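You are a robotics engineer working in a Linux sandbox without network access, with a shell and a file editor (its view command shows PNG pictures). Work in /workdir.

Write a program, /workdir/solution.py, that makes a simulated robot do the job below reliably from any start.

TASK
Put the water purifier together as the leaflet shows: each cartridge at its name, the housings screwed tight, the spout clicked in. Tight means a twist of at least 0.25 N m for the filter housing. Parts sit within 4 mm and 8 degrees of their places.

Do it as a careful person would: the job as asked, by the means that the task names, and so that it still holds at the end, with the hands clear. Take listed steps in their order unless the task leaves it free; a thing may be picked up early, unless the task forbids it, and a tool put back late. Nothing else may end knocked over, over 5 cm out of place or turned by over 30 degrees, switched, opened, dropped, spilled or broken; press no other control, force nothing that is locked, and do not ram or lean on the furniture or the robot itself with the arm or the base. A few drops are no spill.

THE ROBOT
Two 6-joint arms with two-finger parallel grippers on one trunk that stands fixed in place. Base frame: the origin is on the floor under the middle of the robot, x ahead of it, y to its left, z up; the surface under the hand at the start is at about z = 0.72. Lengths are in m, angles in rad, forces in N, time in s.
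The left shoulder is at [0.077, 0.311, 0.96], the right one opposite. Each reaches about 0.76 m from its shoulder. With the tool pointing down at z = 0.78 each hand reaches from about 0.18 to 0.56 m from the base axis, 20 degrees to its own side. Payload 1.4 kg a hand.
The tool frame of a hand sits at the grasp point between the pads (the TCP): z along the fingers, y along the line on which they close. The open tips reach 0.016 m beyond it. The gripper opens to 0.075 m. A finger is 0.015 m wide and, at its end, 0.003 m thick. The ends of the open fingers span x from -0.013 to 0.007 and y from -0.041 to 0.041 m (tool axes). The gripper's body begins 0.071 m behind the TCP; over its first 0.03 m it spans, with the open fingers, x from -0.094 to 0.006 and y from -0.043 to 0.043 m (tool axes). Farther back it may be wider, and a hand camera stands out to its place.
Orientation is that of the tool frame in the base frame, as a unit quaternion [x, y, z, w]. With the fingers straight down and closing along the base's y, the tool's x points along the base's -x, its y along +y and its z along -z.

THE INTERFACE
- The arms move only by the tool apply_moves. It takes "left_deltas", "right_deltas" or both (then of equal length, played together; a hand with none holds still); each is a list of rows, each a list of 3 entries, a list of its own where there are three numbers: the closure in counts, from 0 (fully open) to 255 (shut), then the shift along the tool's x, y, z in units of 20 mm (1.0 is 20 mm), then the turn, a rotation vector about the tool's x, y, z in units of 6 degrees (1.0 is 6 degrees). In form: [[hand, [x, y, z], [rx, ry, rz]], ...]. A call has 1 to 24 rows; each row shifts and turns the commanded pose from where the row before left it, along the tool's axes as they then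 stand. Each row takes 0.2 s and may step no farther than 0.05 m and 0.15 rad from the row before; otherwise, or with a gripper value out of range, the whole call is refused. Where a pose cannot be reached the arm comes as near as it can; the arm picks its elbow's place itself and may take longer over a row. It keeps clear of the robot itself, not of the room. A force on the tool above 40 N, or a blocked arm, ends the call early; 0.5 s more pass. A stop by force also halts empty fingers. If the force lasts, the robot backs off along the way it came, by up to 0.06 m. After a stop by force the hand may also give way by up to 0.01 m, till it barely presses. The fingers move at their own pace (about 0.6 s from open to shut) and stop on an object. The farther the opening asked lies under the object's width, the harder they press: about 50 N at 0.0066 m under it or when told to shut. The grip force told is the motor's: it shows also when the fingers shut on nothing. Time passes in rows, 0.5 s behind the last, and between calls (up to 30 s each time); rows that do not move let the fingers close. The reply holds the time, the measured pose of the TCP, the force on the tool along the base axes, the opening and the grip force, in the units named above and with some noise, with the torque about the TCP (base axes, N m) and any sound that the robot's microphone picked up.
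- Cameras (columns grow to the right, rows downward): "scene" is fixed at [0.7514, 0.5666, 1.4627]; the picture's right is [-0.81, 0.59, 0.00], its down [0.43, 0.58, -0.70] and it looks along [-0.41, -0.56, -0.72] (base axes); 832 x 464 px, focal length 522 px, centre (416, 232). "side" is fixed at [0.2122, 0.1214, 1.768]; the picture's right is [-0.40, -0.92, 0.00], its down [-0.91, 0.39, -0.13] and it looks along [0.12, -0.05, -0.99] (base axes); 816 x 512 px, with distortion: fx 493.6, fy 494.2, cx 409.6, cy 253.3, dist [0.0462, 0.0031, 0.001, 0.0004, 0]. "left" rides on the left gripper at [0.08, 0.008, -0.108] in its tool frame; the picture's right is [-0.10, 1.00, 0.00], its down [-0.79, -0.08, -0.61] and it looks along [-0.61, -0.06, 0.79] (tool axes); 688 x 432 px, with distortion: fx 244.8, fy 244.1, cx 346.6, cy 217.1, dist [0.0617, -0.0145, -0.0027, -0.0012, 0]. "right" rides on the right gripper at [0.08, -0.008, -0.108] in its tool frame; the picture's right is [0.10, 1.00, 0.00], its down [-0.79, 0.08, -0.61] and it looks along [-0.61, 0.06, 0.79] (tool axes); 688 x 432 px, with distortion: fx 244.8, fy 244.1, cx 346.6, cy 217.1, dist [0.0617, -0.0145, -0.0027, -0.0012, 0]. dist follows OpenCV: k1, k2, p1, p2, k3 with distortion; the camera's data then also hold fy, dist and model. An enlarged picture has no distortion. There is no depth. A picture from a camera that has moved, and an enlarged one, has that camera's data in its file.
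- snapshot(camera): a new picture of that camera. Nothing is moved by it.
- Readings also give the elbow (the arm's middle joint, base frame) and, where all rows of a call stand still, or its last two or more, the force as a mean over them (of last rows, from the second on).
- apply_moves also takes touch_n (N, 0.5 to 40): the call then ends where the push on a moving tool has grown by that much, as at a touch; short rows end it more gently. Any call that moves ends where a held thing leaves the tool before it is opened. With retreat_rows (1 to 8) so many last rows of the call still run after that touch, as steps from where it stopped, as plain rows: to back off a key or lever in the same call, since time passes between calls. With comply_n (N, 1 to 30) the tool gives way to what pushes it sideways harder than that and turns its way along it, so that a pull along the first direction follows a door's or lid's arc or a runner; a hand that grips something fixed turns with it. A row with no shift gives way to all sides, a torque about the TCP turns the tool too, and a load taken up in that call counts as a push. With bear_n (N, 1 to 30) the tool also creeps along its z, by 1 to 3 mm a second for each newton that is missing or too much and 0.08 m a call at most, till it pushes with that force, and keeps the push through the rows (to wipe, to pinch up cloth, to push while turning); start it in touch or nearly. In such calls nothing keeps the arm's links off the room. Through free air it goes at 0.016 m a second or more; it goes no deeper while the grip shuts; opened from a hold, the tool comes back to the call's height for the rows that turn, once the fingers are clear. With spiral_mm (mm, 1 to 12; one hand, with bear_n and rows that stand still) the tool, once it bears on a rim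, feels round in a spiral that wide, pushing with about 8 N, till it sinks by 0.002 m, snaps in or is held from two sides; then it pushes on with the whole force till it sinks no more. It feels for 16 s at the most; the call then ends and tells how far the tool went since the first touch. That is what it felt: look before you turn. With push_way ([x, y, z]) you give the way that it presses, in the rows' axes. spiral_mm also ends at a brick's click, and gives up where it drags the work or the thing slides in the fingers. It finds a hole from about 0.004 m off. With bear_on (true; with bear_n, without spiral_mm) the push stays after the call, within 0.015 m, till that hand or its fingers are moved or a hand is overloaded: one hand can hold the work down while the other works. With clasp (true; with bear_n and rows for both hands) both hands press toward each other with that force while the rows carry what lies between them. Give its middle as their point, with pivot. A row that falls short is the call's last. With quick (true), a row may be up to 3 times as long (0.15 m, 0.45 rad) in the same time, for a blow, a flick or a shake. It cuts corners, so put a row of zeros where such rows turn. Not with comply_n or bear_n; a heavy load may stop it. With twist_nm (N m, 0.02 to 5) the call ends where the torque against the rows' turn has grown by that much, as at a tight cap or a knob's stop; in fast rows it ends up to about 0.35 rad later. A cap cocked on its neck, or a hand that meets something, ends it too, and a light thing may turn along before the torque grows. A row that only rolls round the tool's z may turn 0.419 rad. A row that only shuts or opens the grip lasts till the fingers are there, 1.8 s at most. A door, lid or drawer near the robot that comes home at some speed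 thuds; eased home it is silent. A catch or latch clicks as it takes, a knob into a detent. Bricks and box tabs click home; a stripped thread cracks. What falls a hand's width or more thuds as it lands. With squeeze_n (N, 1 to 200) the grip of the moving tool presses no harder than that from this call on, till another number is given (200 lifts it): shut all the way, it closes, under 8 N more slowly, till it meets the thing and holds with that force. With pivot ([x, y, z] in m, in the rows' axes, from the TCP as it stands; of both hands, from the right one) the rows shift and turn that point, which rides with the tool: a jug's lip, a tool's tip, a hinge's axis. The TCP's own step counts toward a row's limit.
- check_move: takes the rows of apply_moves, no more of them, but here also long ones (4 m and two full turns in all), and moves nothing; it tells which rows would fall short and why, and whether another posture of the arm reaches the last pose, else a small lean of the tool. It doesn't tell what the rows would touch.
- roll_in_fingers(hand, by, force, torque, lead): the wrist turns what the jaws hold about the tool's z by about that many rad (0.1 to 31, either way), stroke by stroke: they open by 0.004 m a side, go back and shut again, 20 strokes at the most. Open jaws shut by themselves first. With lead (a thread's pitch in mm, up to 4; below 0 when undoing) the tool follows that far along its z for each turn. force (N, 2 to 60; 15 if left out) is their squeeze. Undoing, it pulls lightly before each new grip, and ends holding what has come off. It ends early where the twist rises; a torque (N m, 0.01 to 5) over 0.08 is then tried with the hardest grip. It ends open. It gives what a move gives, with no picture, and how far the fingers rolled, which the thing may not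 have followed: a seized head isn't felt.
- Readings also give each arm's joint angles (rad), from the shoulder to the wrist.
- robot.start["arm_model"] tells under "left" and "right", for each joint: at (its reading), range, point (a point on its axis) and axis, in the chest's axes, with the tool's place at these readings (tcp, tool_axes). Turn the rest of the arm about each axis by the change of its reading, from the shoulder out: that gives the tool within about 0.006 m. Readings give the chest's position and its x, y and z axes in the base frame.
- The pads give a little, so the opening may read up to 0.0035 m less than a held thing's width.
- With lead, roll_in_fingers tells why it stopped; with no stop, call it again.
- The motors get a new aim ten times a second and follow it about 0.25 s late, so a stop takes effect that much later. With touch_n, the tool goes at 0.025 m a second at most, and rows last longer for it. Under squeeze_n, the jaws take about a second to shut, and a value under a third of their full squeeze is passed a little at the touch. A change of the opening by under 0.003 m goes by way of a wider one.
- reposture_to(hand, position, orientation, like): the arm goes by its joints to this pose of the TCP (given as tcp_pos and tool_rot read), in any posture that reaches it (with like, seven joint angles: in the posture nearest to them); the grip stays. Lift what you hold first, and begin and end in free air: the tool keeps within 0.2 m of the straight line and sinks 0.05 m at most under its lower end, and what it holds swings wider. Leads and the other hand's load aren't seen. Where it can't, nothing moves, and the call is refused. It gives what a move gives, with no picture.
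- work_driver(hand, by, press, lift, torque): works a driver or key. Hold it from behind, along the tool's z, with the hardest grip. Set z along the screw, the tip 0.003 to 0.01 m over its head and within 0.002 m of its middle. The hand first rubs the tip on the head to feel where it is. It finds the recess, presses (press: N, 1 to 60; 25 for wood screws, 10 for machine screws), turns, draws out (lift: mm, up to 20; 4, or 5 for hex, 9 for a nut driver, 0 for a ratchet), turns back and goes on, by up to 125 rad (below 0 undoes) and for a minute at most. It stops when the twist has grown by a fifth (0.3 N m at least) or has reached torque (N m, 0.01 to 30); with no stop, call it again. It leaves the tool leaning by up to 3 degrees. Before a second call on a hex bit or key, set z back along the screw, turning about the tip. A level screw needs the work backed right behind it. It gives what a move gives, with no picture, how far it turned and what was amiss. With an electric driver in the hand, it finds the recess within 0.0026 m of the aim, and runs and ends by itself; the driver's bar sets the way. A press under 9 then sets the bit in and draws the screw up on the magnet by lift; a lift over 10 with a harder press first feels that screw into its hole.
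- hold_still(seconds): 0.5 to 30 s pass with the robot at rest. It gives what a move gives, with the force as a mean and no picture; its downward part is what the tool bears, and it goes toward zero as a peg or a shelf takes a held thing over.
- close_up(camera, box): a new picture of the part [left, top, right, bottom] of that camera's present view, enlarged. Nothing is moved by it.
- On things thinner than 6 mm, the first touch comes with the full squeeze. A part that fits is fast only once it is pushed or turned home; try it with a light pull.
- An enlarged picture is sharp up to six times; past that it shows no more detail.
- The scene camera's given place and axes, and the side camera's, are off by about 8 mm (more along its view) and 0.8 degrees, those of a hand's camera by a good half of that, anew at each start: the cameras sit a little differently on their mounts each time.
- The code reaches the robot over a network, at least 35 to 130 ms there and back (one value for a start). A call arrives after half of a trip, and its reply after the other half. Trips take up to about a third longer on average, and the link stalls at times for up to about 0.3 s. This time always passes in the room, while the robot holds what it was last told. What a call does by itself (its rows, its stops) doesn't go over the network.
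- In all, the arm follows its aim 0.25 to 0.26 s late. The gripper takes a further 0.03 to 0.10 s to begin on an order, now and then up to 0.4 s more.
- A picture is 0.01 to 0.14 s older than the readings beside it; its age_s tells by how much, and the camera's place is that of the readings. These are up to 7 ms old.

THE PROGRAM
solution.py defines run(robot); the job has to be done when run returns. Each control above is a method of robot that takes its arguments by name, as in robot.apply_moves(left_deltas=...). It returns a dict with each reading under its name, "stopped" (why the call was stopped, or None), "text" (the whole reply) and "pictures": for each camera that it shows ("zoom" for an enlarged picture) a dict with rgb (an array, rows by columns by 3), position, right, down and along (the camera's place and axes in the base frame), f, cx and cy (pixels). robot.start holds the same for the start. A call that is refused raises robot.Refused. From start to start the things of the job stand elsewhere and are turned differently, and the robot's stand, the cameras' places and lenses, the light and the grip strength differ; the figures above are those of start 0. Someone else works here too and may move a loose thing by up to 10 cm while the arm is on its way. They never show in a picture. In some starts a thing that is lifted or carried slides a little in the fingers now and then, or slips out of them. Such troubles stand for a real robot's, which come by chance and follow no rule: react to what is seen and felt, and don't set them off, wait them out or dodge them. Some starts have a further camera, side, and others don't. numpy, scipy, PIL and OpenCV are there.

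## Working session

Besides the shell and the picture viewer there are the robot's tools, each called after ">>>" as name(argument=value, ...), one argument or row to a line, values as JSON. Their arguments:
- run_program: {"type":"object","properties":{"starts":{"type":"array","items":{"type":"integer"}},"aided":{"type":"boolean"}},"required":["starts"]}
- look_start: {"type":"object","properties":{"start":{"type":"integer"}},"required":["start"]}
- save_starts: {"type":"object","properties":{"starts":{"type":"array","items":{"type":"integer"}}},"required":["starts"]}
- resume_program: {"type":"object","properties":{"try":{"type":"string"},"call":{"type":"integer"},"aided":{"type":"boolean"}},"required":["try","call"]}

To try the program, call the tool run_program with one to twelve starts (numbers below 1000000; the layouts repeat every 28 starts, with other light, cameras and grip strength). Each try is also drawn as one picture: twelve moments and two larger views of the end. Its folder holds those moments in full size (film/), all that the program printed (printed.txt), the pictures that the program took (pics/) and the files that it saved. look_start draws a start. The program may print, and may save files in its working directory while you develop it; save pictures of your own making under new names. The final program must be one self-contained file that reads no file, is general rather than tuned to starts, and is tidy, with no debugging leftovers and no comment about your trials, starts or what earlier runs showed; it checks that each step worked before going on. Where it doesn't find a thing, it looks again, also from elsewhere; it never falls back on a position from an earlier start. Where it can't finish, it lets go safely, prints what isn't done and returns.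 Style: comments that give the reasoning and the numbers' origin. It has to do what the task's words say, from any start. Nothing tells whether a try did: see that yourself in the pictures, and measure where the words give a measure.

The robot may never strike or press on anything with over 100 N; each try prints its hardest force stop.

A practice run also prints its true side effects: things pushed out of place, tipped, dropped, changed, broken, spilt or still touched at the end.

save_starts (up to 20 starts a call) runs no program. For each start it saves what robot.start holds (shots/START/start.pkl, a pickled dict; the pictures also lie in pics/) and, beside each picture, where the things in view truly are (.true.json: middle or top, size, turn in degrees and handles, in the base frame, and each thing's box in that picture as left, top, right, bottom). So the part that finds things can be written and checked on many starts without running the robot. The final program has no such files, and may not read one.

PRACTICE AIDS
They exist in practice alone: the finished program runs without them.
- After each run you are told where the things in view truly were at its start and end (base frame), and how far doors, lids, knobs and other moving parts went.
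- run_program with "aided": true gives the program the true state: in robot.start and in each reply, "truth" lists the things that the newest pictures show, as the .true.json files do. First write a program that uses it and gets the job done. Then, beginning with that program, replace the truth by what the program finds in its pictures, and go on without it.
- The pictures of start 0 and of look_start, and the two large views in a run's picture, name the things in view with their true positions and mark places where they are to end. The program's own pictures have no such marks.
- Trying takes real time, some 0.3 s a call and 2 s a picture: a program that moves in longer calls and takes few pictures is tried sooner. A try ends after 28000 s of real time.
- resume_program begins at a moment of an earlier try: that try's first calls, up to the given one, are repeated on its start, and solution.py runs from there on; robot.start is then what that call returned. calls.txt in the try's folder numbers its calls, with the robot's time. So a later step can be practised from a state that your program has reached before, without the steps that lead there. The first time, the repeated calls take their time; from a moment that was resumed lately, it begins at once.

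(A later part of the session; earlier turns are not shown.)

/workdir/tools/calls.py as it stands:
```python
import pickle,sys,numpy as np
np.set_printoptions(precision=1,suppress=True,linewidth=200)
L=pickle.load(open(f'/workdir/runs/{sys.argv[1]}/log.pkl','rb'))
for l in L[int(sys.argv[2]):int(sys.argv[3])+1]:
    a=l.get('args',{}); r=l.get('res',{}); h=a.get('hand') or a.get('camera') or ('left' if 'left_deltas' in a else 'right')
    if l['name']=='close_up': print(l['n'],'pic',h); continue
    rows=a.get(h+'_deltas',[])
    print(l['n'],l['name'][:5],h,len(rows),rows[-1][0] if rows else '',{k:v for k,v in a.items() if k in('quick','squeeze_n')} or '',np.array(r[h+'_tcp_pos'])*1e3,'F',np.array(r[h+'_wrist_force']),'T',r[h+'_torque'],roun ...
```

```bash
cd /workdir; cat src/10_arm.py; cat src/82_hands.py
```

```text
# ---------------------------------------------------------------- the arms
# Link lengths and joint ranges are those of robot.start["arm_model"]. The joints are: swing,
# shoulder, elbow, wrist pitch, wrist yaw, roll (the third of the seven readings is a dummy).

SIDE = {"left": 1, "right": -1}
LOW = np.array([-2.583, -1.536, 0.035, -1.536, 0.035, -2.059])
HIGH = np.array([3.019, 2.059, 3.054, 1.536, 3.107, 2.059])
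UPPER_ARM, FOREARM, WRIST_LINK = 0.264, np.array([0.245, 0, 0.06]), 0.074
WRIST_TO_TCP = np.array([0.044, 0, 0.1663])
TOOL_AT_REST = about_y(math.pi / 2)
# A joint acts as a spring (N m/rad, from its lag under a known load) with dry friction: it comes
# to rest about this far (rad) behind its aim, and farther for each N m that it bears.
STIFFNESS = np.array([80.0, 80, 80, 10, 10, 10])
FRICTION_LAG = np.array([0.006, 0.0075, 0.0065, 0.017, 0.016, 0.014])
LOAD_LAG = np.array([0, 0.0023, 0.0023, 0.008, 0, 0])
FULL_OPENING = 0.075


def shoulder(side):
    return np.array([0.06, 0.3 * side, 0.96])


def forward(side, q):
    """Tool pose, and a point on and the direction of each joint's axis."""
    q = np.moveaxis(q, -1, 0)
    swung, pitch = about_z(-side * q[0]), q[1] + q[2] - math.pi / 2
    top = shoulder(side) + 0.02 * swung[..., 0]
    elbow = top + (swung @ about_y(q[1]))[..., 2] * UPPER_ARM
    cuff = elbow + swung @ about_y(pitch) @ FOREARM
    bent = swung @ about_y(pitch + q[3])
    wrist = cuff + WRIST_LINK * bent[..., 0]
    turned = bent @ about_z(side * (q[4] - math.pi / 2))
    rot = turned @ about_x(-side * q[5]) @ TOOL_AT_REST
    across = swung[..., 1]
    return (pose(rot, wrist + rot @ WRIST_TO_TCP),
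            np.stack([top - 0.02 * swung[..., 0], top, elbow, cuff, wrist, wrist], -2),
            np.stack([-side * swung[..., 2], across, across, across, side * bent[..., 2], -side * turned[..., 0]], -2))


def backward(side, tool):
    """Joint angles for a tool pose with the elbow up; a pose too far away gives a straight elbow."""
    x, y, z = np.moveaxis(carry(tool, -WRIST_TO_TCP) - shoulder(side), -1, 0)
    swung = np.arctan2(y, x)
    local = about_z(-swung) @ tool[..., :3, :3] @ TOOL_AT_REST.T
    yaw = np.arcsin(np.clip(local[..., 1, 0], -1, 1))
    pitch, roll = np.arctan2(-local[..., 2, 0], local[..., 0, 0]), np.arctan2(-local[..., 1, 2], local[..., 1, 1])
    out, up = np.hypot(x, y) - 0.02 - WRIST_LINK * np.cos(pitch), z + WRIST_LINK * np.sin(pitch)
    fore = length(FOREARM)
    bend = np.arccos(np.clip((out * out + up * up - UPPER_ARM ** 2 - fore ** 2) / (2 * UPPER_ARM * fore), -1, 1))
    lift = np.arctan2(out, up) - np.arctan2(fore * np.sin(bend), UPPER_ARM + fore * np.cos(bend))
    elbow = bend + math.atan2(FOREARM[2], FOREARM[0])
    return np.stack([-side * swung, lift, elbow, pitch - lift - elbow + math.pi / 2,
                     math.pi / 2 + side * yaw, -side * roll], -1)


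def jacobian(side, q, point=None):
    """Turn (rows 0 to 2) and shift (rows 3 to 5) of a point on the tool for each joint."""
    tool, origins, axes = forward(side, q)
    point = tool[:3, 3] if point is None else point
    return np.vstack([axes.T, cross(axes, point - origins).T])


def gravity_torque(side, q):
    """From rough link masses (kg); what is fitted to it makes up for their error."""
    tool, origins, axes = forward(side, q)
    centres = np.concatenate([(origins[..., 1:5, :] + origins[..., 2:6, :]) / 2, carry(tool, [[-0.04, 0, -0.11]])], -2)
    masses = np.array([1.2, 1.0, 0.45, 0.4, 0.6]) * (np.arange(1, 6) >= np.arange(6)[:, None])
    levers = masses @ centres - masses.sum(1)[:, None] * origins
    return (cross(levers, -9.81 * Z) * axes).sum(-1)


def leeway(q):
    """Distance (rad) to the nearest joint limit; a nearly straight elbow counts as one."""
    return np.minimum(np.minimum(q - LOW, HIGH - q).min(-1), q[..., 2] - 0.45)


class Arm:
    """Moves one arm by joint angles, leading each joint by its friction lag."""

    def __init__(self, link, name):
        self.link, self.name, self.side = link, name, SIDE[name]
        self.closure = 0
        self.aim = self.q
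        self.lag_up, self.lag_down = FRICTION_LAG.copy(), -FRICTION_LAG
        self.pulse_boost = np.zeros((2, 6))
        link.arms.append(self)

    def reading(self, what):
        return self.link.readings[self.name + "_" + what]

    @property
    def opening(self):
        return self.reading("opening")

    @property
    def q(self):
        """The joint readings have three decimals, the TCP four: refine the one by the other."""
        q = np.delete(self.reading("joint angles"), 2)
        shift = jacobian(self.side, q)[3:]
        error = self.reading("tcp_pos") - forward(self.side, q)[0][:3, 3]
        return q + shift.T @ np.linalg.solve(shift @ shift.T + 0.03 * np.eye(3), error)

    def slack(self):
        """Offset of the aim at which friction holds a joint equally well both ways."""
        return (self.lag_up + self.lag_down) / 2

    def load_lag(self, q):
        return LOAD_LAG * np.abs(gravity_torque(self.side, q))

    def friction(self, q):
        """How far the aim must lie from that offset for the joints to slide."""
        return (self.lag_up - self.lag_down) / 2 + self.load_lag(q)

    def rows(self, aims):
        rows, here = [], forward(self.side, self.aim)[0]
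        for aim in aims:
            there = forward(self.side, aim)[0]
            step = inverse(here) @ there
            rows.append([self.closure, (step[:3, 3] / 0.02).tolist(), (turn_vector(step) / math.radians(6)).tolist()])
            here = there
        return rows

    def stride(self, a, b):
        step = difference(forward(self.side, a)[0], forward(self.side, b)[0])
        return length(step[3:]), length(step[:3])

    def lead(self, path, pace, force=None):
        """Aims, one a row, that take the joints along the path and make the tool exert the force."""
        here = self.q
        dense = []
        for a, b in zip([here] + list(path), path):
            far, turned = self.stride(a, b)
            count = max(1, math.ceil(max(far / pace, turned / min(0.12, 5 * pace), np.abs(b - a).max() / 0.2)))
            dense += [a + (b - a) * (k + 1) / count for k in range(count)]
        if pace > 0.01:
            # Ease out, so that inertia does not carry the joints past their usual lag.
            before = dense[-2] if len(dense) > 1 else here
            dense[-1:] = [before + (dense[-1] - before) * share for share in (0.55, 0.85, 1)]
        way = np.clip((self.aim - here - self.slack()) / self.friction(here), -0.5, 0.5)
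        aims, last = [], self.aim
        for k, q in enumerate(dense):
            ahead = dense[min(k + 3, len(dense) - 1)] - (dense[k - 1] if k else here)
            way = np.where(np.abs(ahead) > 0.0015, np.sign(ahead), way)
            aim = q + self.slack() + way * self.friction(q)
            if force is not None:
                aim = aim + jacobian(self.side, q)[3:].T @ force / STIFFNESS
            aims += self.ramp(last, aim)
            last = aims[-1]
        return aims

    def allowed(self, aim):
        """The robot ends a call at an aim that has the fingers in its trunk, though they lag behind it."""
        aim = np.clip(aim, LOW + 0.005, HIGH - 0.005)
        tool = forward(self.side, aim)[0]
        fingers = moved_balls(tool, hand_balls(self.opening)[:2 * len(FINGER_BALLS)])
        depth = 0.004 - gaps(fingers[:, :3], fingers[:, 3], TRUNK[:1]).min()
        return backward(self.side, shifted(tool, X * depth)) if depth > 0 else aim

    def ramp(self, start, aim):
        """Aims from start to aim that keep within the 0.05 m and 0.15 rad of a row."""
        aim = self.allowed(aim)
        for count in itertools.count(1):
            aims = [start + (aim - start) * (k + 1) / count for k in range(count)]
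            if all(far < 0.049 and turned < 0.147 for far, turned in map(self.stride, [start] + aims, aims)):
                return aims

    def follow(self, path, pace=0.036, force=None, rest=2, **options):
        """Go through a list of joint vectors, at most pace (m) a row."""
        start = self.q
        aims = self.lead(path, pace, force)
        self.link.play({self: aims + aims[-1:] * rest}, **options)
        if force is None and rest:
            self.learn_lag(path[-1] - (path[-2] if len(path) > 1 else start))

    def learn_lag(self, last_step):
        """Friction differs between arms, so follow the lag of joints that have just slid."""
        q = self.q
        for known, way in ((self.lag_up, 1), (self.lag_down, -1)):
            lag = self.aim - q - way * self.load_lag(q)
            slid = (way * last_step > 0.02) & (np.abs(lag - known) < 0.012)
            known[slid] += 0.3 * (lag - known)[slid]

    def settle(self, goal, point, way, tolerance, tries):
        """Bring a point in the tool frame onto the line along way on which the joints goal have it.

        Under a steady aim a joint breaks loose with a jump of 5 to 10 mrad, some mm at the tool. A
        pulse of one row moves it by as little as 1 mrad and leaves no tension behind. The wrist
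        answers pulses most evenly and the elbow least, so as few joints as will do are moved.
        """
        along, goal, extra = np.outer(way, way), goal.copy(), np.zeros(6)
        for _ in range(tries):
            q = self.q
            effect = jacobian(self.side, q, carry(forward(self.side, q)[0], point))

            def near(step):
                turned, error = np.split(effect @ (goal - q - step), 2)
                return length(turned) < 0.035 and abs(error @ way) < 0.002 and length(error - along @ error) < tolerance

            if near(0):
                return
            steps = []
            for joints, wanted in (([3, 4], np.eye(3) - along), ([1, 3, 4], np.eye(3))):
                levers, step = wanted @ effect[3:, joints], np.zeros(6)
                step[joints] = np.linalg.solve(levers.T @ levers + 0.001 * np.eye(len(joints)), levers.T @ effect[3:] @ (goal - q))
                steps.append(step)
            step = next(filter(near, steps), np.where(np.abs(goal - q) > 0.003, goal - q, 0))
            step[np.abs(step) < min(0.001, np.abs(step).max() / 2)] = 0
            if np.abs(step).max() > 0.02:
                self.follow([q + step + extra * (step != 0)])
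                extra = np.clip(extra + 0.6 * (q + step - self.q) * (np.abs(step) > 0.01), -0.02, 0.02)
            else:
                self.pulse(np.clip(step, -0.01, 0.01))
                if not step[0]:
                    # The swing joint's motor drifts within its backlash while the arm stays.
                    goal[0] += self.q[0] - q[0]

    def fall(self, point):
        """The way that a point in the tool frame goes for each rad that the shoulder alone sinks."""
        return jacobian(self.side, self.q, carry(forward(self.side, self.q)[0], point))[3:, 1]

    def dip(self, angle):
        """Let the shoulder alone sink."""
        q = self.q
        rest, push = q + self.slack(), np.eye(6)[1] * self.friction(q)
        self.link.play({self: [rest + push + np.eye(6)[1] * angle * share for share in (0.3, 0.6, 0.8, 1, 1, 1)]})

    def pulse(self, step):
        q, way = self.q, np.sign(step)
        half, which = self.friction(q), ((way > 0).astype(int), np.arange(6))
        size = half * (1.55 + self.pulse_boost[which]) + 1.7 * np.abs(step)
        rest = q + self.slack()
        self.link.play({self: [self.allowed(rest + way * size), self.allowed(rest + 0.5 * step)]}, quick=True)
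        short = (np.abs(step) - way * (self.q - q)) * np.abs(way)
        self.pulse_boost[which] = np.clip(self.pulse_boost[which] + np.clip(short / half, -0.25, 0.25), -0.4, 1.0)

    def relax(self):
        """Take the tension out of the joints without moving them."""
        self.link.play({self: self.ramp(self.aim, self.q + self.slack())})

    def ask_opening(self, opening):
        """The fingers go to this opening during the next move."""
        self.closure = int(round(255 * (1 - min(opening, FULL_OPENING) / FULL_OPENING)))

    def set_opening(self, opening, squeeze=200):
        self.ask_opening(opening)
        self.link.play({self: [self.aim] * 2}, squeeze_n=squeeze)

    def resync(self):
        """Rows are relative, so the aim drifts, and a stop resets it; reposture_to sets it absolutely."""
        q = self.q
        tool = forward(self.side, q)[0]
        vector = turn_vector(tool)
        angle = length(vector)
        with contextlib.suppress(Trouble):
            self.link.call("reposture_to", hand=self.name, position=tool[:3, 3].tolist(),
                           orientation=[*(unit(vector) * math.sin(angle / 2)), math.cos(angle / 2)],
                           like=np.insert(q, 2, 0).tolist())
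            self.aim = q


class Stopped(Trouble):
    """A move ended before its last row."""


class Link:
    """The connection to the robot and its newest readings."""

    def __init__(self, robot):
        self.robot, self.readings, self.heard, self.arms = robot, robot.start, "", []

    def call(self, name, **arguments):
        try:
            reply = getattr(self.robot, name)(**arguments)
        except self.robot.Refused as refusal:
            raise Trouble(f"the robot refused {name}: {refusal}") from refusal
        if "time_s" in reply:
            self.readings = reply
        self.heard += str(reply.get("heard") or "")
        return reply

    def play(self, aims, **options):
        """Play a list of aims for one arm or for both."""
        count = max(map(len, aims.values()))
        aims = {arm: own + own[-1:] * (count - len(own)) for arm, own in aims.items()}
        for first in range(0, count, 24):
            part = {arm: own[first:first + 24] for arm, own in aims.items()}
            reply = self.call("apply_moves", **{arm.name + "_deltas": arm.rows(own) for arm, own in part.items()},
                              **options)
            for arm, own in part.items():
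                arm.aim = own[-1]
            if reply["stopped"] or "out of reach" in reply["text"]:
                for arm in self.arms:
                    arm.aim = arm.q
                    arm.resync()
                raise Stopped(reply["stopped"] or "a pose was out of reach")


# ---------------------------------------------------------------- moving

def lookout(side, bearing, out, yaw):
    """A tool pose above everything on the table: bearing (degrees outwards) and distance from the
    shoulder, and the hand's yaw. Far out the arm keeps this height only with the hand tilted."""
    swung = about_z(math.radians(bearing) * side)
    rot = swung @ about_y(-np.interp(out, [0.2, 0.3, 0.42], [0.05, 0.1, 0.26])) @ hand_axes(math.radians(yaw) * side)
    return pose(rot, shoulder(side) + swung @ [out, 0, 0.05])


PARKED = (25, 0.27, 0)
# Heights above which a hand clears the parts on the table, and a carried part the boards.
OVER_PARTS, OVER_BOARDS = TABLE + 0.16, TABLE + 0.065


class Hands(Eyes):
    """Takes the hands to things without touching others."""

    def obstacles(self, arm, *but, parked=False):
        """All that is in an arm's way; the other arm is where it is now, or where it parks."""
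        blocks = self.fixtures + [one for part, at in self.known(*but) if part.holder is not arm
                                  for one in part.shape.blocks(at)]
        for other in self.arms:
            if other is not arm:
                q = self.chart.joints(other.side, lookout(other.side, *PARKED)) if parked else other.q
                centres, radii = arm_balls(other.side, q, WHOLE_HAND, self.chart)
                blocks += [block(pose(at=at), 0, 0, -radius, radius, radius) for at, radius in zip(centres, radii)]
        return blocks

    def held_by(self, arm):
        return next((part for part in self.parts if part.holder is arm), None)

    def over_bare_table(self, points):
        """Whether no board lies within 0.02 m of the places under these points."""
        if self.bare is None:
            return False
        cells = np.clip((points[..., :2] - Grid.corner) / 0.004, 0, np.array(self.bare.shape) - 1).astype(int)
        return self.bare[cells[..., 0], cells[..., 1]] > 0.02

    def clearance(self, arm, q, on_tool, blocks):
        """Least gap for each of a stack of joint readings; for the gripper's body the boards count as a floor."""
        centres, radii = arm_balls(arm.side, q, on_tool, self.chart)
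        body = slice(2 * len(FINGER_BALLS), 2 * len(FINGER_BALLS) + len(BODY_BALLS))
        heights = centres[..., 2] - radii - TABLE
        heights[..., body] -= np.where(self.over_bare_table(centres[..., body, :]), 0.008, 0.024)
        least = np.minimum(gaps(centres, radii, blocks), heights).min(-1)
        # The robot keeps clear of itself by its motors' readings, not by where the hand truly is.
        return np.minimum(least, gaps(*arm_balls(arm.side, q, on_tool), TRUNK).min(-1))

    def travel(self, arm, goal, opening=None):
        """Go to a tool pose through free air: up, across, and down."""
        held = self.held_by(arm)
        on_tool = hand_balls(max(arm.opening, opening or 0))
        if held:
            on_tool = np.vstack([on_tool, held.carried_balls()])
        clearance = functools.partial(self.clearance, arm, on_tool=on_tool, blocks=self.obstacles(arm))

        def upwards(tool):
            balls = moved_balls(tool, on_tool)
            need = (OVER_BOARDS if held else OVER_PARTS) - (balls[:, 2] - balls[:, 3]).min()
            count = 1 + max(0, round(need / 0.03)) * (length((self.tool(arm) - goal)[:3, 3]) > 0.06)
            q = self.chart.joints(arm.side, shifted(tool, np.outer(np.arange(count) * 0.03, Z)))
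            gap = clearance(q)
            free = (leeway(q) > 0.05) & (gap > min(gap[0], 0.015) - 0.003)
            return list(q[:1 + np.append(free[1:], False).argmin()])

        up, down = upwards(self.tool(arm)), upwards(goal)
        if leeway(down[0]) < 0:
            raise Trouble("a place is out of reach")
        way = up[1:] + find_way(clearance, up[-1], down[-1])
        note("travel", arm.name, len(up), len(way), len(down), goal[:3, 3])
        if opening and opening < arm.opening - 0.004:
            # The fingers narrow only now that they are clear of what they were at.
            arm.follow(way, rest=0)
            arm.set_opening(opening)
            way = way[-1:]
        elif opening:
            arm.ask_opening(opening)
        arm.follow(way + down[-2::-1])

    def park(self, arm):
        goal = lookout(arm.side, *PARKED)
        if length((self.tool(arm) - goal)[:3, 3]) > 0.06:
            self.travel(arm, goal)

    def make_room(self, arm):
        for other in self.arms:
            if other is not arm:
                self.park(other)

    def glide(self, arm, goals, pace=0.012, **options):
        """Go to a tool pose, or through a stack of them, along straight lines."""
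        tools = [self.tool(arm)]
        for goal in np.reshape(goals, (-1, 4, 4)):
            start, step = tools[-1], difference(goal, tools[-1])
            count = 1 + int(max(length(step[3:]) / 0.02, length(step[:3]) / 0.12))
            tools += [nudged(start, step * (k + 1) / count) for k in range(count)]
        path = self.chart.joints(arm.side, np.array(tools[1:]))
        if leeway(path).min() < min(-0.1, leeway(arm.q)) or (path < LOW).any() or (path > HIGH).any():
            raise Trouble("a place is out of reach")
        arm.follow(list(path), pace, **options)

    def settle(self, arm, goal, point, way, tolerance, tries=12):
        """Bring a point of the tool exactly to where the goal pose has it."""
        step = difference(goal, self.tool(arm))
        if length(carry(goal, point) - carry(self.tool(arm), point)) > 0.008 or length(step[:3]) > 0.05:
            self.glide(arm, goal, 0.006)
        before = carry(self.tool(arm), point) - carry(goal, point)
        calls = len(self.link.robot.log)
        arm.settle(self.chart.joints(arm.side, goal), point, way, tolerance, tries)
        note("settle", before * 1e3, "->", (carry(self.tool(arm), point) - carry(goal, point)) * 1e3,
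             np.degrees(difference(self.tool(arm), goal)[:3]), len(self.link.robot.log) - calls)

    def over(self, part, place, height=0.0):
        """The tool pose that has the held part on the axis of this pose, and this high above it."""
        now = self.where(part)
        return pose(swing(now[:3, 2], place[:3, 2]) @ now[:3, :3], place[:3, 3] + Z * height) @ inverse(part.in_hand)
```

```bash
cd /workdir; python3 tools/calls.py 042_start156 696 706 | cut -c1-200;  python3 tools/calls.py 042_start166 772 790 | cut -c1-200; python3 tools/calls.py 042_start166 836 842 | cut -c1-200; python3 tools/calls.py 042_start166 871 886 | cut -c1-200
```

```text
696 pic right
697 apply right 6 255  [544.8 -24.5 921.4] F [-2.5 -1.9  1.3] T [-0.01, 0.01, 0.01] 7.9  
698 apply right 5 255  [545.8 -23.5 911.1] F [8.4 5.  1. ] T [-0.01, 0.06, -0.01] 7.9  
699 apply right 3 255  [545.6 -23.5 911. ] F [ 6.3  3.4 -0.7] T [-0.01, -0.03, 0.0] 7.9  
700 apply right 1 255  [545.6 -23.7 909.7] F [6.2 2.7 0.1] T [0.02, 0.05, -0.01] 7.9  
701 apply right 2 255 {'squeeze_n': 3} [545.5 -23.6 909.3] F [5.2 2.7 1.7] T [-0.01, 0.05, 0.04] 8.4  
702 apply right 16 255  [543.9 -25.1 909.6] F [ 8.1  3.8 -0.1] T [-0.14, 0.05, -0.04] 8.4  
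703 apply right 2 255 {'squeeze_n': 50} [544.  -25.2 909.6] F [ 3.6  3.  -1.4] T [-0.14, -0.03, 0.0] 7.6  
704 apply right 7 255  [544.  -26.6 910.2] F [-7.4 -1.7 -1.6] T [-0.02, -0.08, -0.09] 7.6  
705 apply right 7 255  [544.4 -26.6 910.3] F [-7.1 -3.5 -1.2] T [-0.1, -0.03, -0.07] 7.6  
706 apply right 8 255  [544.6 -27.5 910.1] F [-8.1 -3.3 -1.7] T [-0.08, -0.05, -0.09] 7.6  
772 pic right
773 apply right 6 255  [529.4 -11.6 916.6] F [ 0.5 -0.2  1. ] T [0.0, 0.04, -0.01] 7.7  
774 apply right 6 255  [530.5 -11.3 907.9] F [9.1 5.2 0.6] T [-0.02, 0.04, 0.03] 7.7  
775 apply right 3 255  [530.6 -11.5 904.2] F [6.5 2.8 0.2] T [-0.02, 0.0, 0.0] 7.7  
776 apply right 1 255  [530.6 -11.6 903.8] F [4.4 2.1 0.3] T [0.03, -0.02, -0.02] 7.7  
777 apply right 2 255 {'squeeze_n': 3} [530.7 -11.8 903.7] F [3.3 1.4 0.2] T [-0.01, -0.02, 0.03] 8.4  
778 apply right 15 255  [529.8 -14.1 900.6] F [ 6.6  2.4 -0.7] T [-0.19, 0.07, 0.01] 8.7  
779 apply right 2 255 {'squeeze_n': 50} [530.  -14.3 900.7] F [5.  3.3 0.5] T [-0.16, -0.01, -0.03] 7.8  
780 apply right 10 255  [529.6 -14.8 899.2] F [-7.8 -3.9 -1.6] T [-0.11, -0.09, -0.05] 7.8  
781 apply right 10 255  [530.5 -15.2 899. ] F [-9.3 -3.1 -2.9] T [-0.12, -0.06, -0.07] 7.8  
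782 apply right 10 255  [531.3 -15.7 900.4] F [-6.9 -3.8 -0.8] T [-0.12, -0.03, -0.06] 7.8  
783 apply right 10 255  [531.9 -16.2 899.3] F [-9.4 -4.3 -2. ] T [-0.11, -0.07, -0.07] 7.8  
784 apply right 3 255  [531.5 -16.8 895.8] F [2.6 2.6 6.1] T [-0.6, 0.7, 0.26] 7.8 snap 
785 apply right 1 255  [531.4 -15.5 897.2] F [ 1.8  1.  -0.3] T [0.03, 0.06, 0.01] 7.8 pop 
786 apply right 8 255  [532.  -15.5 906. ] F [-6.3 -1.7 -2.7] T [0.01, -0.15, 0.01] 7.8  
787 apply right 21 255  [ 429.  -408.8  936.6] F [ 5.9 -1.6  0.7] T [0.06, 0.09, 0.09] 7.8  
788 repos right 0   [ 429.2 -407.9  936.2] F [-0.4  0.3  0.1] T [0.03, -0.03, 0.03] 7.8  
789 pic right
790 pic right
836 apply right 5 255  [531.6  -9.7 910.3] F [-0.1 -0.1  2.1] T [-0.07, 0.1, 0.0] 7.5  
837 apply right 4 255  [531.6  -9.1 909.2] F [1.1 0.6 2.4] T [-0.04, 0.08, 0.02] 7.5  
838 apply right 4 255  [531.3 -10.1 898.9] F [ 0.  -1.7  4.8] T [0.3, 0.06, 0.08] 7.5 snap 
839 apply right 1 255  [532.   -9.9 900.1] F [-4.5 -1.8 -2.7] T [0.01, -0.04, 0.03] 7.5 pop 
840 apply right 8 255  [532.  -10.  925.4] F [-8.4 -4.4 -2. ] T [0.03, -0.12, -0.02] 7.5  
841 apply right 17 255  [ 428.7 -411.   934.9] F [ 3.3 -0.7 -0.4] T [0.04, 0.05, 0.06] 7.5  
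842 repos right 0   [ 428.8 -410.2  934.6] F [ 0.2  0.2 -0.4] T [-0.01, -0.01, 0.01] 7.5  
871 apply right 6 255  [530.8 -10.2 915. ] F [-3.4 -2.1  0.1] T [-0.06, -0.02, -0.04] 7.5  
872 apply right 6 255  [531.   -9.9 909.4] F [8.  4.1 1. ] T [-0.03, 0.09, 0.0] 7.5  
873 apply right 4 255  [531.1 -10.3 902.6] F [ 6.5  3.3 -0.2] T [-0.03, 0.06, -0.02] 7.5  
874 apply right 1 255  [530.9  -9.9 902.2] F [ 2.1  0.6 -0.4] T [0.01, 0.04, 0.03] 7.5  
875 apply right 2 255 {'squeeze_n': 3} [530.9 -10.1 902.2] F [ 1.5  0.  -0.9] T [-0.02, 0.02, -0.02] 8.9  
876 apply right 15 255  [530.3 -15.5 900.2] F [6.1 3.2 1.1] T [-0.3, 0.1, 0.0] 8.9  
877 apply right 2 255 {'squeeze_n': 50} [529.9 -15.6 900.2] F [6.7 2.4 0.2] T [-0.3, 0.13, -0.04] 7.6  
878 apply right 8 255  [530.6 -16.2 898.7] F [-7.7 -5.1 -1.5] T [-0.17, 0.0, -0.11] 7.6  
879 apply right 8 255  [530.7 -16.2 898.6] F [-7.6 -3.6 -1.2] T [-0.13, -0.01, -0.1] 7.6  
880 apply right 8 255  [531.1 -16.1 898.7] F [-8.6 -4.2 -1.4] T [-0.13, -0.06, -0.1] 7.6  
881 apply right 8 255  [531.1 -17.  900.1] F [-8.5 -3.8 -1.2] T [-0.19, -0.02, -0.03] 7.6  
882 apply right 3 255  [531.  -17.8 896.2] F [3.6 1.3 8.3] T [-0.6, 0.44, 0.18] 7.6 snap 
883 apply right 1 255  [530.9 -17.  897.8] F [4.5 1.8 2.1] T [-0.44, 0.23, 0.25] 7.6  
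884 apply right 2 190 {'squeeze_n': 200} [530.6 -16.7 897.7] F [-0.7 -0.1  1.1] T [0.0, 0.0, -0.04] 19.1  
885 apply right 10 190  [522.9 -67.6 956.6] F [ 0.8  0.8 -2.5] T [-0.04, -0.05, -0.05] 19.1  
886 apply right 6 190  [520.9 -83.  978.6] F [ 1.1  1.  -2.9] T [-0.05, -0.08, -0.1] 19.1  
```

```bash
cd /workdir; cat tools/calls.py; for r in runs/03[2-9]_* runs/04*; do s=$(grep -E "SOUND.*(snap|pop)" $r/notes.txt 2>/dev/null | sed -e 's/SOUND (heard: //' -e 's/)//' | tr '\n' ';'); echo "$(basename $r) $s"; done
```

```text
import pickle,sys,numpy as np
np.set_printoptions(precision=1,suppress=True,linewidth=200)
L=pickle.load(open(f'/workdir/runs/{sys.argv[1]}/log.pkl','rb'))
for l in L[int(sys.argv[2]):int(sys.argv[3])+1]:
    a=l.get('args',{}); r=l.get('res',{}); h=a.get('hand') or a.get('camera') or ('left' if 'left_deltas' in a else 'right')
    if l['name']=='close_up': print(l['n'],'pic',h); continue
    rows=a.get(h+'_deltas',[])
    print(l['n'],l['name'][:5],h,len(rows),rows[-1][0] if rows else '',{k:v for k,v in a.items() if k in('quick','squeeze_n')} or '',np.array(r[h+'_tcp_pos'])*1e3,'F',np.array(r[h+'_wrist_force']),'T',r[h+'_torque'],round(r[h+'_opening']*1e3,1),r.get('heard') or '',(r.get('stopped') or '')[:60])
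032_start30 731 snap;748 pop;771 snap;
032_start31 759 snap;776 pop;801 snap;
032_start34 741 snap;745 pop;763 snap;764 pop;841 snap;
032_start38 
032_start41 889 snap;905 pop;922 snap;
032_start56 762 snap;777 pop;792 snap;
032_start57 929 snap;
032_start60 
032_start61 718 snap;734 pop;756 snap;
032_start67 846 snap;
032_start68 881 snap;
032_start91 720 snap;
033_start38 104 snap;
033_start60 110 snap;
033_start62 131 snap;
033_start64 
033_start65 184 snap;273 pop;287 snap;
033_start66 169 snap;
034_start60 72 snap;
034_start62 62 snap;
034_start64 60 snap;
034_start66 
035_start14 
035_start15 1116 snap;1137 pop;1157 snap;
035_start16 694 snap;
035_start17 
035_start18 
035_start19 
035_start20 
035_start21 
035_start22 684 snap;
035_start23 792 snap;
035_start24 
035_start25 932 snap;
037_start15 94 snap;117 pop;142 snap;
037_start19 120 snap;144 pop;185 snap;
037_start20 
037_start22 74 snap;90 pop;
037_start24 84 snap;
037_start6 107 snap;
038_start114 777 snap;802 pop;818 snap;
038_start119 712 snap;
038_start126 805 snap;829 pop;850 snap;
038_start127 942 snap;
038_start129 832 snap;
038_start130 790 snap;
038_start131 851 snap;876 pop;944 snap;
038_start132 1072 snap;
038_start133 1141 snap;
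038_start136 776 snap;
038_start26 
038_start27 733 snap;753 pop;773 snap;
040_start16 61 snap;67 pop;69 snap;
040_start26 167 snap;196 pop;238 snap;246 pop, thud;
040_start44 53 snap;59 pop;60 snap;
040_start54 148 snap;
040_start82 113 snap;117 pop;136 snap;137 pop;228 snap;232 pop;245 snap;249 pop;
041_start16 62 snap;87 pop;117 snap;
041_start26 220 snap;
041_start44 108 snap;110 pop;129 snap;130 pop;186 snap;
041_start54 120 snap;142 pop;187 snap;
041_start82 137 snap;160 pop;188 snap;
042_start140 699 snap;723 pop;748 snap;
042_start141 710 snap;
042_start143 773 snap;797 pop;820 snap;
042_start144 986 snap;
042_start145 657 snap;683 pop;704 snap;
042_start148 724 snap;
042_start149 824 snap;827 pop;843 snap;844 pop;858 snap;
042_start150 912 snap;915 pop;934 snap;935 pop;950 snap;
042_start152 1057 snap;
042_start156 709 snap;711 pop;733 snap;734 pop;
042_start165 1005 snap;
042_start166 784 snap;785 pop;838 snap;839 pop;882 snap;
```

```bash
cd /workdir; cat src/87_carry.py
```

```text
# ---------------------------------------------------------------- carrying

def about_place(at, radius, *heights):
    """Points around the axis of a pose."""
    return carry(at, np.vstack([circle(radius, height, 1)[0] for height in heights]))


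class Porter(Planner):
    """Picks parts up, brings them to their places and sets them down."""

    def go_to_work(self, arm, tool, opening=None):
        self.tried = [(arm, self.chart.joints(arm.side, tool))]
        self.make_room(arm)
        self.travel(arm, tool, opening)
        arm.resync()

    def come_near(self, arm, part, tool, spare=0.016):
        """Bring the open hand to its stand-off from a tool pose at the part; returns the shift."""
        at = self.where(part)
        way = self.approaches(arm, part, at, tool[None])[1][0]
        if self.strain(arm, part, at, tool[None], (0, way / 2), spare + 0.004)[0] == np.inf:
            spare = 0.009
        self.go_to_work(arm, shifted(tool, way), part.width + spare)
        return way

    def close_in(self, arm, tool, way):
        self.glide(arm, shifted(tool, unit(way) * 0.012))
        self.glide(arm, tool, 0.004)
        # Few tries: the hand may be touching something, and the fingers make up for what is left.
        self.settle(arm, tool, np.zeros(3), unit(way), 0.001, 5)

    def grips(self, arm, part):
        """The pads give, so the opening reads up to 0.0035 m less than the width."""
        return abs(arm.opening - part.width + 0.001) < 0.0035

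    def close_on(self, arm, part, squeeze):
        """Returns whether the fingers have the part; if not, they open again."""
        arm.set_opening(0, squeeze)
        note("gripped", part.name, arm.opening, arm.reading("finger_force"))
        if self.grips(arm, part):
            return True
        # Too wide, they have met a flange or a board under the place; too narrow, they were above it.
        part.trim = np.clip(part.trim + math.copysign(0.0015, arm.opening - part.width), -0.003, 0.003)
        arm.set_opening(min(max(arm.opening, part.width) + 0.012, FULL_OPENING))
        return False

    def inspect(self, arm, part):
        """Look at a loose part from close by. Returns whether it lies as was thought."""
        before = part.mark.pose
        rivals, axis = part.rivals(before), 1 if part is self.spout else 2
        view = self.picture(arm, np.vstack([corners(part.shape, at, 0.03) for at in [before] + rivals[::4]]))
        rivals = [at for at in rivals if at[:3, axis] @ before[:3, axis] < 0.95]
        if rivals:
            share, mark, _ = self.examine([view], part, rivals)
            if share > max(part.shape.plain - 0.1, self.examine([view], part, [before])[0] + 0.08):
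                part.mark = mark
        seen = self.observe(view, part)
        view.forget()
        if not seen:
            part.mark = None
            raise Trouble(f"the {part.name} is not where it was")
        self.chart.solve()
        return length(self.offset(part, before)) < 0.012 and length((part.mark.pose - before)[:3, axis]) < 0.2

    def offset(self, part, place):
        return (self.where(part) - place)[:3, 3]

    def lift(self, arm, part, least=0.0):
        """Take the held part straight up, off whatever it stands in or over."""
        at = self.where(part)
        # Under a load the arm ends up to 0.01 m low, and the part may have slid.
        tops = [where[2, 3] + other.shape.height + 0.025 for other, where in self.known(part, self.base)
                if length(self.offset(part, where)[:2]) < 0.015]
        rise = max(least, max(tops + [TABLE + BASE.peg_top + 0.01]) - at[2, 3] if at[2, 2] > 0.9 else 0)
        if rise > 0:
            self.glide(arm, shifted(self.tool(arm), Z * rise))

    def draw_spout(self, arm, part):
        """Lift the spout out of its socket, or of its block, which stands near a corner of a light board.

        Tilted away from the board's middle, the spout jams in its hole and lifts the board, so it is
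        first leant the other way. If the block has come along all the same, the strip of wood in
        front of the spout's foot looks as it did before the lift.
        """
        def strip(view, at, margin):
            facing = about_z(heading(-self.offset(part, self.tool(arm) @ self.chart.on_hand(view))))
            x, y = np.meshgrid(np.arange(12 - margin, 36 + margin), np.arange(-30 - margin, 31 + margin))
            points = np.stack([x, y, 0 * x], -1) @ facing.T / 1000 + at[:3, 3] + Z * STORED_SPOUT.deep
            return view.probe(view.pixels(carry(inverse(self.chart.camera(view)), points)), 1.5)

        leant = upright(*part.origin[:3, 3], heading(part.origin[:3, 0])) @ pose(about_x(-0.01) @ about_y(-0.007))
        if part.seat is None:
            self.glide(arm, self.over(part, leant), 0.002)
        if part.seat is not None or not part.can_be_fitted:
            return self.lift(arm, part, LIFT)
        for _ in range(3):
            at = self.where(part)
            wood = strip(self.picture(arm, about_place(at, 0.05, 0, 0.02)), at, 0)
            self.lift(arm, part, LIFT)
            view = self.picture(arm, about_place(self.where(part), 0.06, -LIFT, 0.02))
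            stayed, came = (cv2.matchTemplate(strip(view, place, 4), wood, cv2.TM_CCOEFF_NORMED).max()
                            for place in (at, self.where(part)))
            note("BLOCK stayed", stayed, "came", came, np.array(arm.reading("wrist_force")))
            if came < max(stayed, 0.7):
                return
            with contextlib.suppress(Stopped):
                self.glide(arm, self.over(part, leant), 0.004)
            arm.relax()
        self.let_go(arm, part, self.where(part))
        raise Trouble("the spout sticks in its block")

    def pick(self, plan):
        """Grasp a part as planned, unless it lies otherwise or the fingers miss it. Returns whether it is held."""
        arm, part = plan.arm, plan.part
        part.hold = plan.hold
        way = self.come_near(arm, part, self.where(part) @ plan.take)
        as_thought = self.inspect(arm, part) if part.mark else not self.base_moved(arm)
        if not as_thought:
            return False
        at = self.where(part)
        self.close_in(arm, shifted(at @ plan.take, Z * part.trim), way)
        if not self.close_on(arm, part, part.grip.squeeze):
            self.shunned += self.tried
            part.mark = part.mark and resting(part.shape, at, 0.005)
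            self.back_off(arm, part)
            return False
        self.take_hold(arm, part, at @ plan.turned)
        if stands(at) and part.shape is not RING and part is not self.spout:
            self.vacated.append((*at[:2, 3], part.shape.radius + 0.012))
        return True

    def take_hold(self, arm, part, at):
        """The pads have pushed the part to the middle, and turned all but the thin ring square to them."""
        in_hand = inverse(self.tool(arm)) @ at
        pinch = Z * carry(part.grip.holds[part.hold], part.grip.pad)[2]
        square = np.eye(3) if part.shape is RING else swing(in_hand[:3, 2], unit(in_hand[:3, 2] * [1, 0, 1]))
        part.in_hand = pose(square @ in_hand[:3, :3], carry(in_hand, pinch) * [1, 0, 1]) @ pose(at=-pinch)
        part.holder, part.origin, part.grasp, part.mark = arm, at, part.in_hand, None
        if part is self.spout:
            part.shape = SPOUT_FOOT

    def unhand(self, part):
        part.holder = None
        if part is self.spout:
            part.shape = STORED_SPOUT if part.seat is None else SPOUT

    def let_go(self, arm, part, at):
        """Open the hand and take it away from a part that rests at this pose."""
        arm.set_opening(part.width + 0.011)
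        self.unhand(part)
        part.mark = resting(part.shape, at, 0.003)
        self.back_off(arm, part)

    def back_off(self, arm, part):
        tool = self.tool(arm)
        self.glide(arm, shifted(tool, self.approaches(arm, part, self.where(part), tool[None])[1][0]), 0.01)

    def set_down(self, arm, part, place, put):
        sunk = max((place - put @ part.in_hand)[2, 3], 0)
        self.go_to_work(arm, shifted(put, Z * (LIFT + sunk)))
        self.find_held(arm, part)
        self.glide(arm, self.over(part, place, 0.016), 0.008)
        # A board may lie under it: the soft joints make up for its 0.008 m.
        self.glide(arm, self.over(part, place, -0.003), 0.003)
        note("set down", part.name, (self.where(part) - place)[:3, 3] * 1e3, np.array(arm.reading("wrist_force")))
        arm.relax()
        self.let_go(arm, part, self.where(part))

    def put_aside(self, part):
        """Set a part down on the bare table, picking it up first if need be."""
        plan = self.plan([part])
        if not part.holder and self.pick(plan):
            self.lift(plan.arm, part, LIFT)
        if part.holder:
            self.set_down(plan.arm, part, plan.place, plan.put)

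    def base_moved(self, arm):
        """Check on the base: from where the hand is, and if it does not show there, from above."""
        before, views = self.base.mark.pose, []
        seen = self.look(arm, None, [self.base])
        while not seen and len(views) < 3:
            views.append(self.peer(about_place(before, 0.2, 0), views))
            seen = self.find_base(views)
        for view in views:
            view.forget()
        if not seen:
            raise Trouble("the base is not where it was")
        step = difference(self.base.mark.pose, before)
        return length(step[3:]) > 0.015 or length(step[:3]) > 0.1

    def find_held(self, arm, part):
        """Look for the held part where it was taken, and else all round the fingers."""
        top = min(part.shape.height, 0.1)
        return any(self.look(arm, about_place(self.where(part), part.shape.radius + margin, -margin, top + margin), [part], True)
                   for margin in (0.012, 0.04))

    def holds_well(self, arm, part):
        """A part that has slid by 15 mm or pivoted by 17 degrees (the long spout: 6) has to be taken afresh."""
        seen = self.find_held(arm, part)
        moved = part.grip.holds[part.hold] @ part.in_hand
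        return seen and moved[2, 2] > (0.9945 if part is self.spout else 0.955) and abs(moved[2, 3]) < 0.015

    def check_held(self, arm, part):
        if not self.holds_well(arm, part):
            raise Trouble(f"the {part.name} has slipped in the fingers")

    def porch(self, arm, part, hover):
        """A tool pose beside this one over the base, from which a housing that has slid down in the
        fingers is seen before it can sweep the plug off."""
        turns = np.add.outer([0, 0.5, -0.5], [math.pi / 2, -math.pi / 2]).ravel()
        shifts = about_z(turns) @ self.base.mark.pose[:3, 0] * 0.075
        at, tools, balls = hover @ part.in_hand, np.array([hover] * len(turns)), part.carried_balls()
        gap = gaps(carry(shifted(tools, shifts), balls[:, :3]), balls[:, 3], self.obstacles(arm, parked=True)).min(1)
        costs = (self.strain(arm, part, at, tools, (shifts, shifts / 2)) + 2 * abs(np.cos(turns))
                 + 8 * np.linalg.norm(self.offset(part, at) - shifts, axis=1) + np.where(gap > -0.025, -40 * gap, np.inf))
        note("PORCH", costs)
        return shifted(hover, shifts[costs.argmin()]) if costs.min() < np.inf else hover

    def fetch(self, parts, seat, rise):
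        """Get one of these like parts into a hand, by rise over a seat on the base (a housing: beside
        that place; the spout: perhaps turned). Returns the arm and the part."""
        for _ in range(10):
            held = [part for part in parts if part.holder]
            plan = self.plan(held or parts, self.base.mark.pose @ seat, rise)
            arm, part, hover = plan.arm, plan.part, shifted(plan.put, Z * rise)
            picked = not held and self.pick(plan)
            if picked and part is self.spout:
                self.draw_spout(arm, part)
            elif picked:
                self.lift(arm, part, LIFT)
            if part.holder and not plan.to_goal and part is not self.spout:
                self.set_down(arm, part, plan.place, plan.put)
            elif part.holder:
                stop = self.porch(arm, part, hover) if part.shape is HOUSING else hover
                self.go_to_work(arm, stop)
                if not self.base_moved(arm):
                    if length((self.tool(arm) - stop)[:3, 3]) > 0.025:
                        self.go_to_work(arm, stop)
                    self.check_held(arm, part)
                    return arm, part
        raise Trouble(f"the {parts[0].name} does not get to its place")
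```

```bash
cd /workdir; for x in "042_start149 820 829" "042_start149 854 863" "042_start150 909 917" "042_start150 947 955" "032_start34 738 747" "041_start44 106 112"; do echo $x; python3 tools/calls.py $x | cut -c1-170; done; grep -E "FIRST SEAT|MEETING|PLAN spout|TROUBLE|SWIVEL|CLICK|SPOUT YAW" runs/042_start149/notes.txt runs/042_start150/notes.txt runs/042_start140/notes.txt runs/042_start143/notes.txt runs/042_start145/notes.txt | cut -c1-170
```

```text
042_start149 820 829
820 pic right
821 apply right 6 255  [356.9 -77.  920.5] F [-1.2 -2.2  0.8] T [-0.02, 0.03, 0.01] 7.6  
822 apply right 6 255  [358.1 -76.2 911.8] F [0.5 0.5 1.9] T [-0.04, 0.05, 0.01] 7.6  
823 apply right 5 255  [358.2 -76.1 903.9] F [0.8 1.3 3.7] T [-0.01, 0.08, -0.01] 7.6  
824 apply right 3 255  [357.8 -76.8 902.2] F [ 0.6  1.4 10.5] T [0.19, -0.01, 0.03] 7.7 snap 
825 apply right 1 255  [358.  -77.3 903.4] F [-1.  -0.4 -0.6] T [0.21, -0.28, 0.09] 7.7  
826 apply right 2 190 {'squeeze_n': 200} [357.8 -77.1 903.5] F [ 0.3  0.1 -0.9] T [0.0, 0.02, 0.01] 18.7  
827 apply right 10 190  [339.  -50.9 972.7] F [-2.9 -4.6 -3. ] T [-0.01, -0.08, 0.08] 18.7 pop 
828 apply right 6 190  [335.2 -41.  997.8] F [-2.4 -5.5 -2.5] T [0.01, -0.07, 0.08] 18.7  
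829 apply right 13 190  [ 349.9   -0.5 1013.7] F [-5.9 -4.  -2.9] T [-0.09, 0.05, -0.08] 18.7  
042_start149 854 863
854 pic right
855 apply right 6 255  [356.1 -88.2 919.8] F [-2.  -1.8 -1. ] T [-0.03, 0.0, 0.02] 7.9  
856 apply right 5 255  [355.9 -88.2 910.9] F [ 0.8 -0.2  1.3] T [-0.02, 0.07, 0.01] 7.9  
857 apply right 5 255  [356.  -88.3 906. ] F [-0.1  0.   4.5] T [-0.05, 0.06, 0.01] 7.9  
858 apply right 3 255  [355.5 -88.5 904.6] F [ 0.4 -0.6  9. ] T [0.17, 0.1, -0.02] 7.9 snap 
859 apply right 1 255  [355.6 -88.5 905.8] F [-0.4  0.5  0. ] T [0.17, -0.07, 0.01] 7.9  
860 apply right 2 190 {'squeeze_n': 200} [355.6 -88.5 905.9] F [-0.2  0.2 -0.2] T [-0.04, 0.01, 0.01] 18.9  
861 apply right 10 190  [ 353.8 -102.7  979. ] F [-1.2  1.1 -2.5] T [-0.03, -0.1, -0.06] 18.9  
862 apply right 15 190  [ 346.2    0.6 1016.2] F [-3.2 -5.8 -3.7] T [0.01, -0.1, 0.04] 18.9  
863 pic right
042_start150 909 917
909 apply right 6 255  [494.   48.1 924.1] F [-3.3 -2.1 -0.1] T [0.02, -0.01, -0.01] 7.8  
910 apply right 5 255  [494.9  49.  916.4] F [2.3 1.1 1.5] T [-0.02, 0.04, 0.0] 7.8  
911 apply right 5 255  [495.7  48.1 911.9] F [2.3 1.5 1.8] T [-0.01, 0.05, -0.02] 7.8  
912 apply right 3 255  [494.7  48.  906. ] F [-3.8 -3.7  4. ] T [0.12, -0.01, 0.01] 7.8 snap 
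913 apply right 1 255  [494.8  48.8 907.7] F [-4.1 -2.8 -0.7] T [0.17, -0.07, 0.01] 7.8  
914 apply right 2 190 {'squeeze_n': 200} [495.   48.8 908. ] F [-2.  -1.3 -1. ] T [0.04, 0.0, -0.01] 18.8  
915 apply right 10 190  [475.1  20.4 979.4] F [3.3 2.7 0. ] T [-0.06, -0.05, -0.09] 18.8 pop 
916 apply right 6 190  [ 469.1   12.  1000.5] F [-0.1 -0.3 -2.9] T [-0.01, -0.08, -0.06] 18.8  
917 apply right 18 190  [ 329.4 -409.8 1010.4] F [ 4.9 -1.4  2.8] T [0.04, -0.1, 0.06] 18.8  
042_start150 947 955
947 apply right 6 255  [497.8  50.1 924.1] F [-3.7 -2.3 -0.7] T [0.0, -0.06, -0.03] 8.0  
948 apply right 4 255  [498.2  50.7 916.4] F [8.3 6.  0.8] T [0.0, 0.04, 0.0] 8.0  
949 apply right 4 255  [498.1  50.1 914.8] F [5.8 4.6 3.5] T [-0.07, 0.07, -0.01] 8.0  
950 apply right 3 255  [496.8  50.3 912.5] F [4.8 4.5 7.7] T [-0.11, 0.12, 0.04] 8.0 snap 
951 apply right 1 255  [496.8  50.3 913.2] F [3.  1.6 2.2] T [-0.06, -0.04, 0.02] 8.0  
952 apply right 2 190 {'squeeze_n': 200} [496.8  49.9 913.1] F [-1.9 -1.  -1.1] T [0.01, -0.06, -0.02] 18.7  
953 apply right 10 190  [478.3  20.6 980.5] F [-0.3  0.6 -3.1] T [0.0, -0.08, -0.1] 18.7  
954 apply right 6 190  [ 471.2   12.1 1004.8] F [ 0.9  2.  -2.2] T [0.05, -0.04, -0.07] 18.7  
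955 apply right 18 190  [ 326.6 -409.4 1008.9] F [ 4.7 -0.7  2.6] T [-0.03, -0.06, 0.02] 18.7  
032_start34 738 747
738 apply right 6 255  [497.9 -51.3 918.5] F [-4.3 -2.2 -0.3] T [-0.03, 0.0, -0.01] 7.8  
739 apply right 5 255  [498.6 -51.4 912.2] F [1.9 1.1 2.1] T [0.01, 0.05, 0.01] 7.8  
740 apply right 5 255  [498.7 -51.2 902.3] F [0.7 1.3 4.9] T [-0.06, 0.16, 0.02] 7.8  
741 apply right 3 255  [498.5 -51.6 900.9] F [1.2 0.9 8.3] T [0.01, -0.19, 0.01] 7.8 snap 
742 apply right 1 255  [498.8 -51.7 902. ] F [-5.6 -2.8 -0.4] T [0.08, -0.37, -0.04] 7.8  
743 apply right 2 190 {'squeeze_n': 200} [498.9 -51.7 902.2] F [-3.8 -2.9 -2.6] T [0.0, -0.01, -0.02] 18.9  
744 apply right 10 190  [468.  -51.9 967.9] F [-0.4 -1.5 -3.7] T [0.05, -0.05, 0.06] 18.9  
745 apply right 22 190  [ 424.6  -87.2 1010.6] F [5.3 3.2 2.7] T [-0.01, -0.08, -0.08] 18.9 pop 
746 pic right
747 apply right 24 190  [ 311.8 -415.  1010.9] F [ 4.4 -0.7  1.4] T [-0.07, 0.0, 0.05] 18.9  
041_start44 106 112
106 apply right 4 255  [548.4 -24.8 908.5] F [1.9 1.8 1.6] T [0.0, 0.04, -0.02] 7.7  
107 apply right 3 255  [548.6 -24.9 914.5] F [-8.  -3.3 -2. ] T [0.04, -0.05, -0.01] 7.7  
108 apply right 4 255  [548.4 -24.9 903.5] F [5.7 2.7 2.3] T [0.16, -0.44, -0.1] 7.8 snap 
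109 apply right 1 255  [548.  -24.8 903. ] F [-8.6 -3.7 -3.2] T [0.15, -0.57, -0.09] 7.7  
110 apply right 2 190 {'squeeze_n': 200} [548.4 -24.6 903.7] F [1.1 1.2 0.4] T [-0.01, 0.05, -0.03] 18.6 pop 
111 apply right 10 190  [528.5 -54.1 969.4] F [3.6 2.7 0.3] T [0.0, -0.07, -0.08] 18.6  
112 apply right 6 190  [521.9 -64.2 988.7] F [ 3.6  1.  -0.6] T [0.0, -0.06, -0.05] 18.6  
runs/042_start149/notes.txt:800 FIRST SEAT [3.2]
runs/042_start149/notes.txt:800 PLAN spout 3.09 right 25 False [ 0.356 -0.089  0.752] 50 1 0
runs/042_start149/notes.txt:824 CLICK 4 True [ 0.6  1.4 10.5]
runs/042_start149/notes.txt:835 SPOUT YAW [47.6 49.6 48.8] 48.8
runs/042_start149/notes.txt:835 FIRST SEAT [0.616]
runs/042_start149/notes.txt:835 PLAN spout 0.6165 right 10 True [ 0.356 -0.089  0.752] 0 1 0
runs/042_start149/notes.txt:858 CLICK 4 True [ 0.4 -0.6  9. ]
runs/042_start149/notes.txt:870 SPOUT YAW [-0.2  1.5  1.2] 1.158
runs/042_start150/notes.txt:287 TROUBLE the end plug is not where it was
runs/042_start150/notes.txt:473 TROUBLE the sediment cartridge is not where it was
runs/042_start150/notes.txt:860 FIRST SEAT [3.4]
runs/042_start150/notes.txt:860 PLAN spout 3.355 right 30 True [0.491 0.029 0.753] 0 1 0
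runs/042_start150/notes.txt:912 CLICK 4 True [-3.8 -3.7  4. ]
runs/042_start150/notes.txt:927 SPOUT YAW [-2.6  3.8  0.4] 0.354
runs/042_start150/notes.txt:927 FIRST SEAT [3.4]
runs/042_start150/notes.txt:927 PLAN spout 3.403 right 30 True [0.49  0.03  0.752] 0 1 0
runs/042_start150/notes.txt:950 CLICK 4 True [4.8 4.5 7.7]
runs/042_start150/notes.txt:963 SPOUT YAW [3.7 2.9 3.8] 3.696
runs/042_start140/notes.txt:642 FIRST SEAT [3.3]
runs/042_start140/notes.txt:642 PLAN spout 3.119 right 25 False [0.435 0.014 0.752] -20 1 0
runs/042_start140/notes.txt:661 TROUBLE the spout has slipped in the fingers
runs/042_start140/notes.txt:674 FIRST SEAT [3.3]
runs/042_start140/notes.txt:674 PLAN spout 3.956 right 25 False [0.435 0.015 0.752] -20 1 0
runs/042_start140/notes.txt:699 CLICK 4 True [6.7 4.2 7. ]
runs/042_start140/notes.txt:714 SPOUT YAW [-20.6 -20.4 -21. ] -20.63
runs/042_start140/notes.txt:714 FIRST SEAT [0.66]
runs/042_start140/notes.txt:714 PLAN spout 0.6598 left 20 True [0.435 0.015 0.752] 0 1 0
runs/042_start140/notes.txt:748 CLICK 4 True [ 1.2 -0.6  9.1]
runs/042_start140/notes.txt:760 SPOUT YAW [-0.127 -0.414 -0.42 ] -0.4139
runs/042_start143/notes.txt:737 FIRST SEAT [3.2]
runs/042_start143/notes.txt:737 PLAN spout 4.123 right 25 False [ 0.333 -0.009  0.752] 100 1 0
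runs/042_start143/notes.txt:773 CLICK 4 True [-0.4 -0.4 10.1]
runs/042_start143/notes.txt:785 SPOUT YAW [102.6 100.5  99.7] 100.5
runs/042_start143/notes.txt:785 FIRST SEAT [1.2]
runs/042_start143/notes.txt:785 PLAN spout 1.195 left 25 True [ 0.333 -0.009  0.752] 0 1 0
runs/042_start143/notes.txt:820 CLICK 4 True [-0.6  0.9  8.7]
runs/042_start143/notes.txt:835 SPOUT YAW [1.2 1.8 1.1] 1.212
runs/042_start145/notes.txt:631 FIRST SEAT [3.3]
runs/042_start145/notes.txt:631 PLAN spout 2.856 right 25 False [0.289 0.093 0.752] -130 1 0
runs/042_start145/notes.txt:657 CLICK 4 True [0.  1.1 6. ]
runs/042_start145/notes.txt:673 SPOUT YAW [-130.4 -130.  -128.9] -130
runs/042_start145/notes.txt:673 FIRST SEAT [0.562]
runs/042_start145/notes.txt:673 PLAN spout 0.5624 left 10 True [0.289 0.093 0.752] 0 1 0
runs/042_start145/notes.txt:704 CLICK 4 True [ 1.2  0.6 10.2]
runs/042_start145/notes.txt:717 SPOUT YAW [ 1.3 -0.4  1.2] 1.201
```

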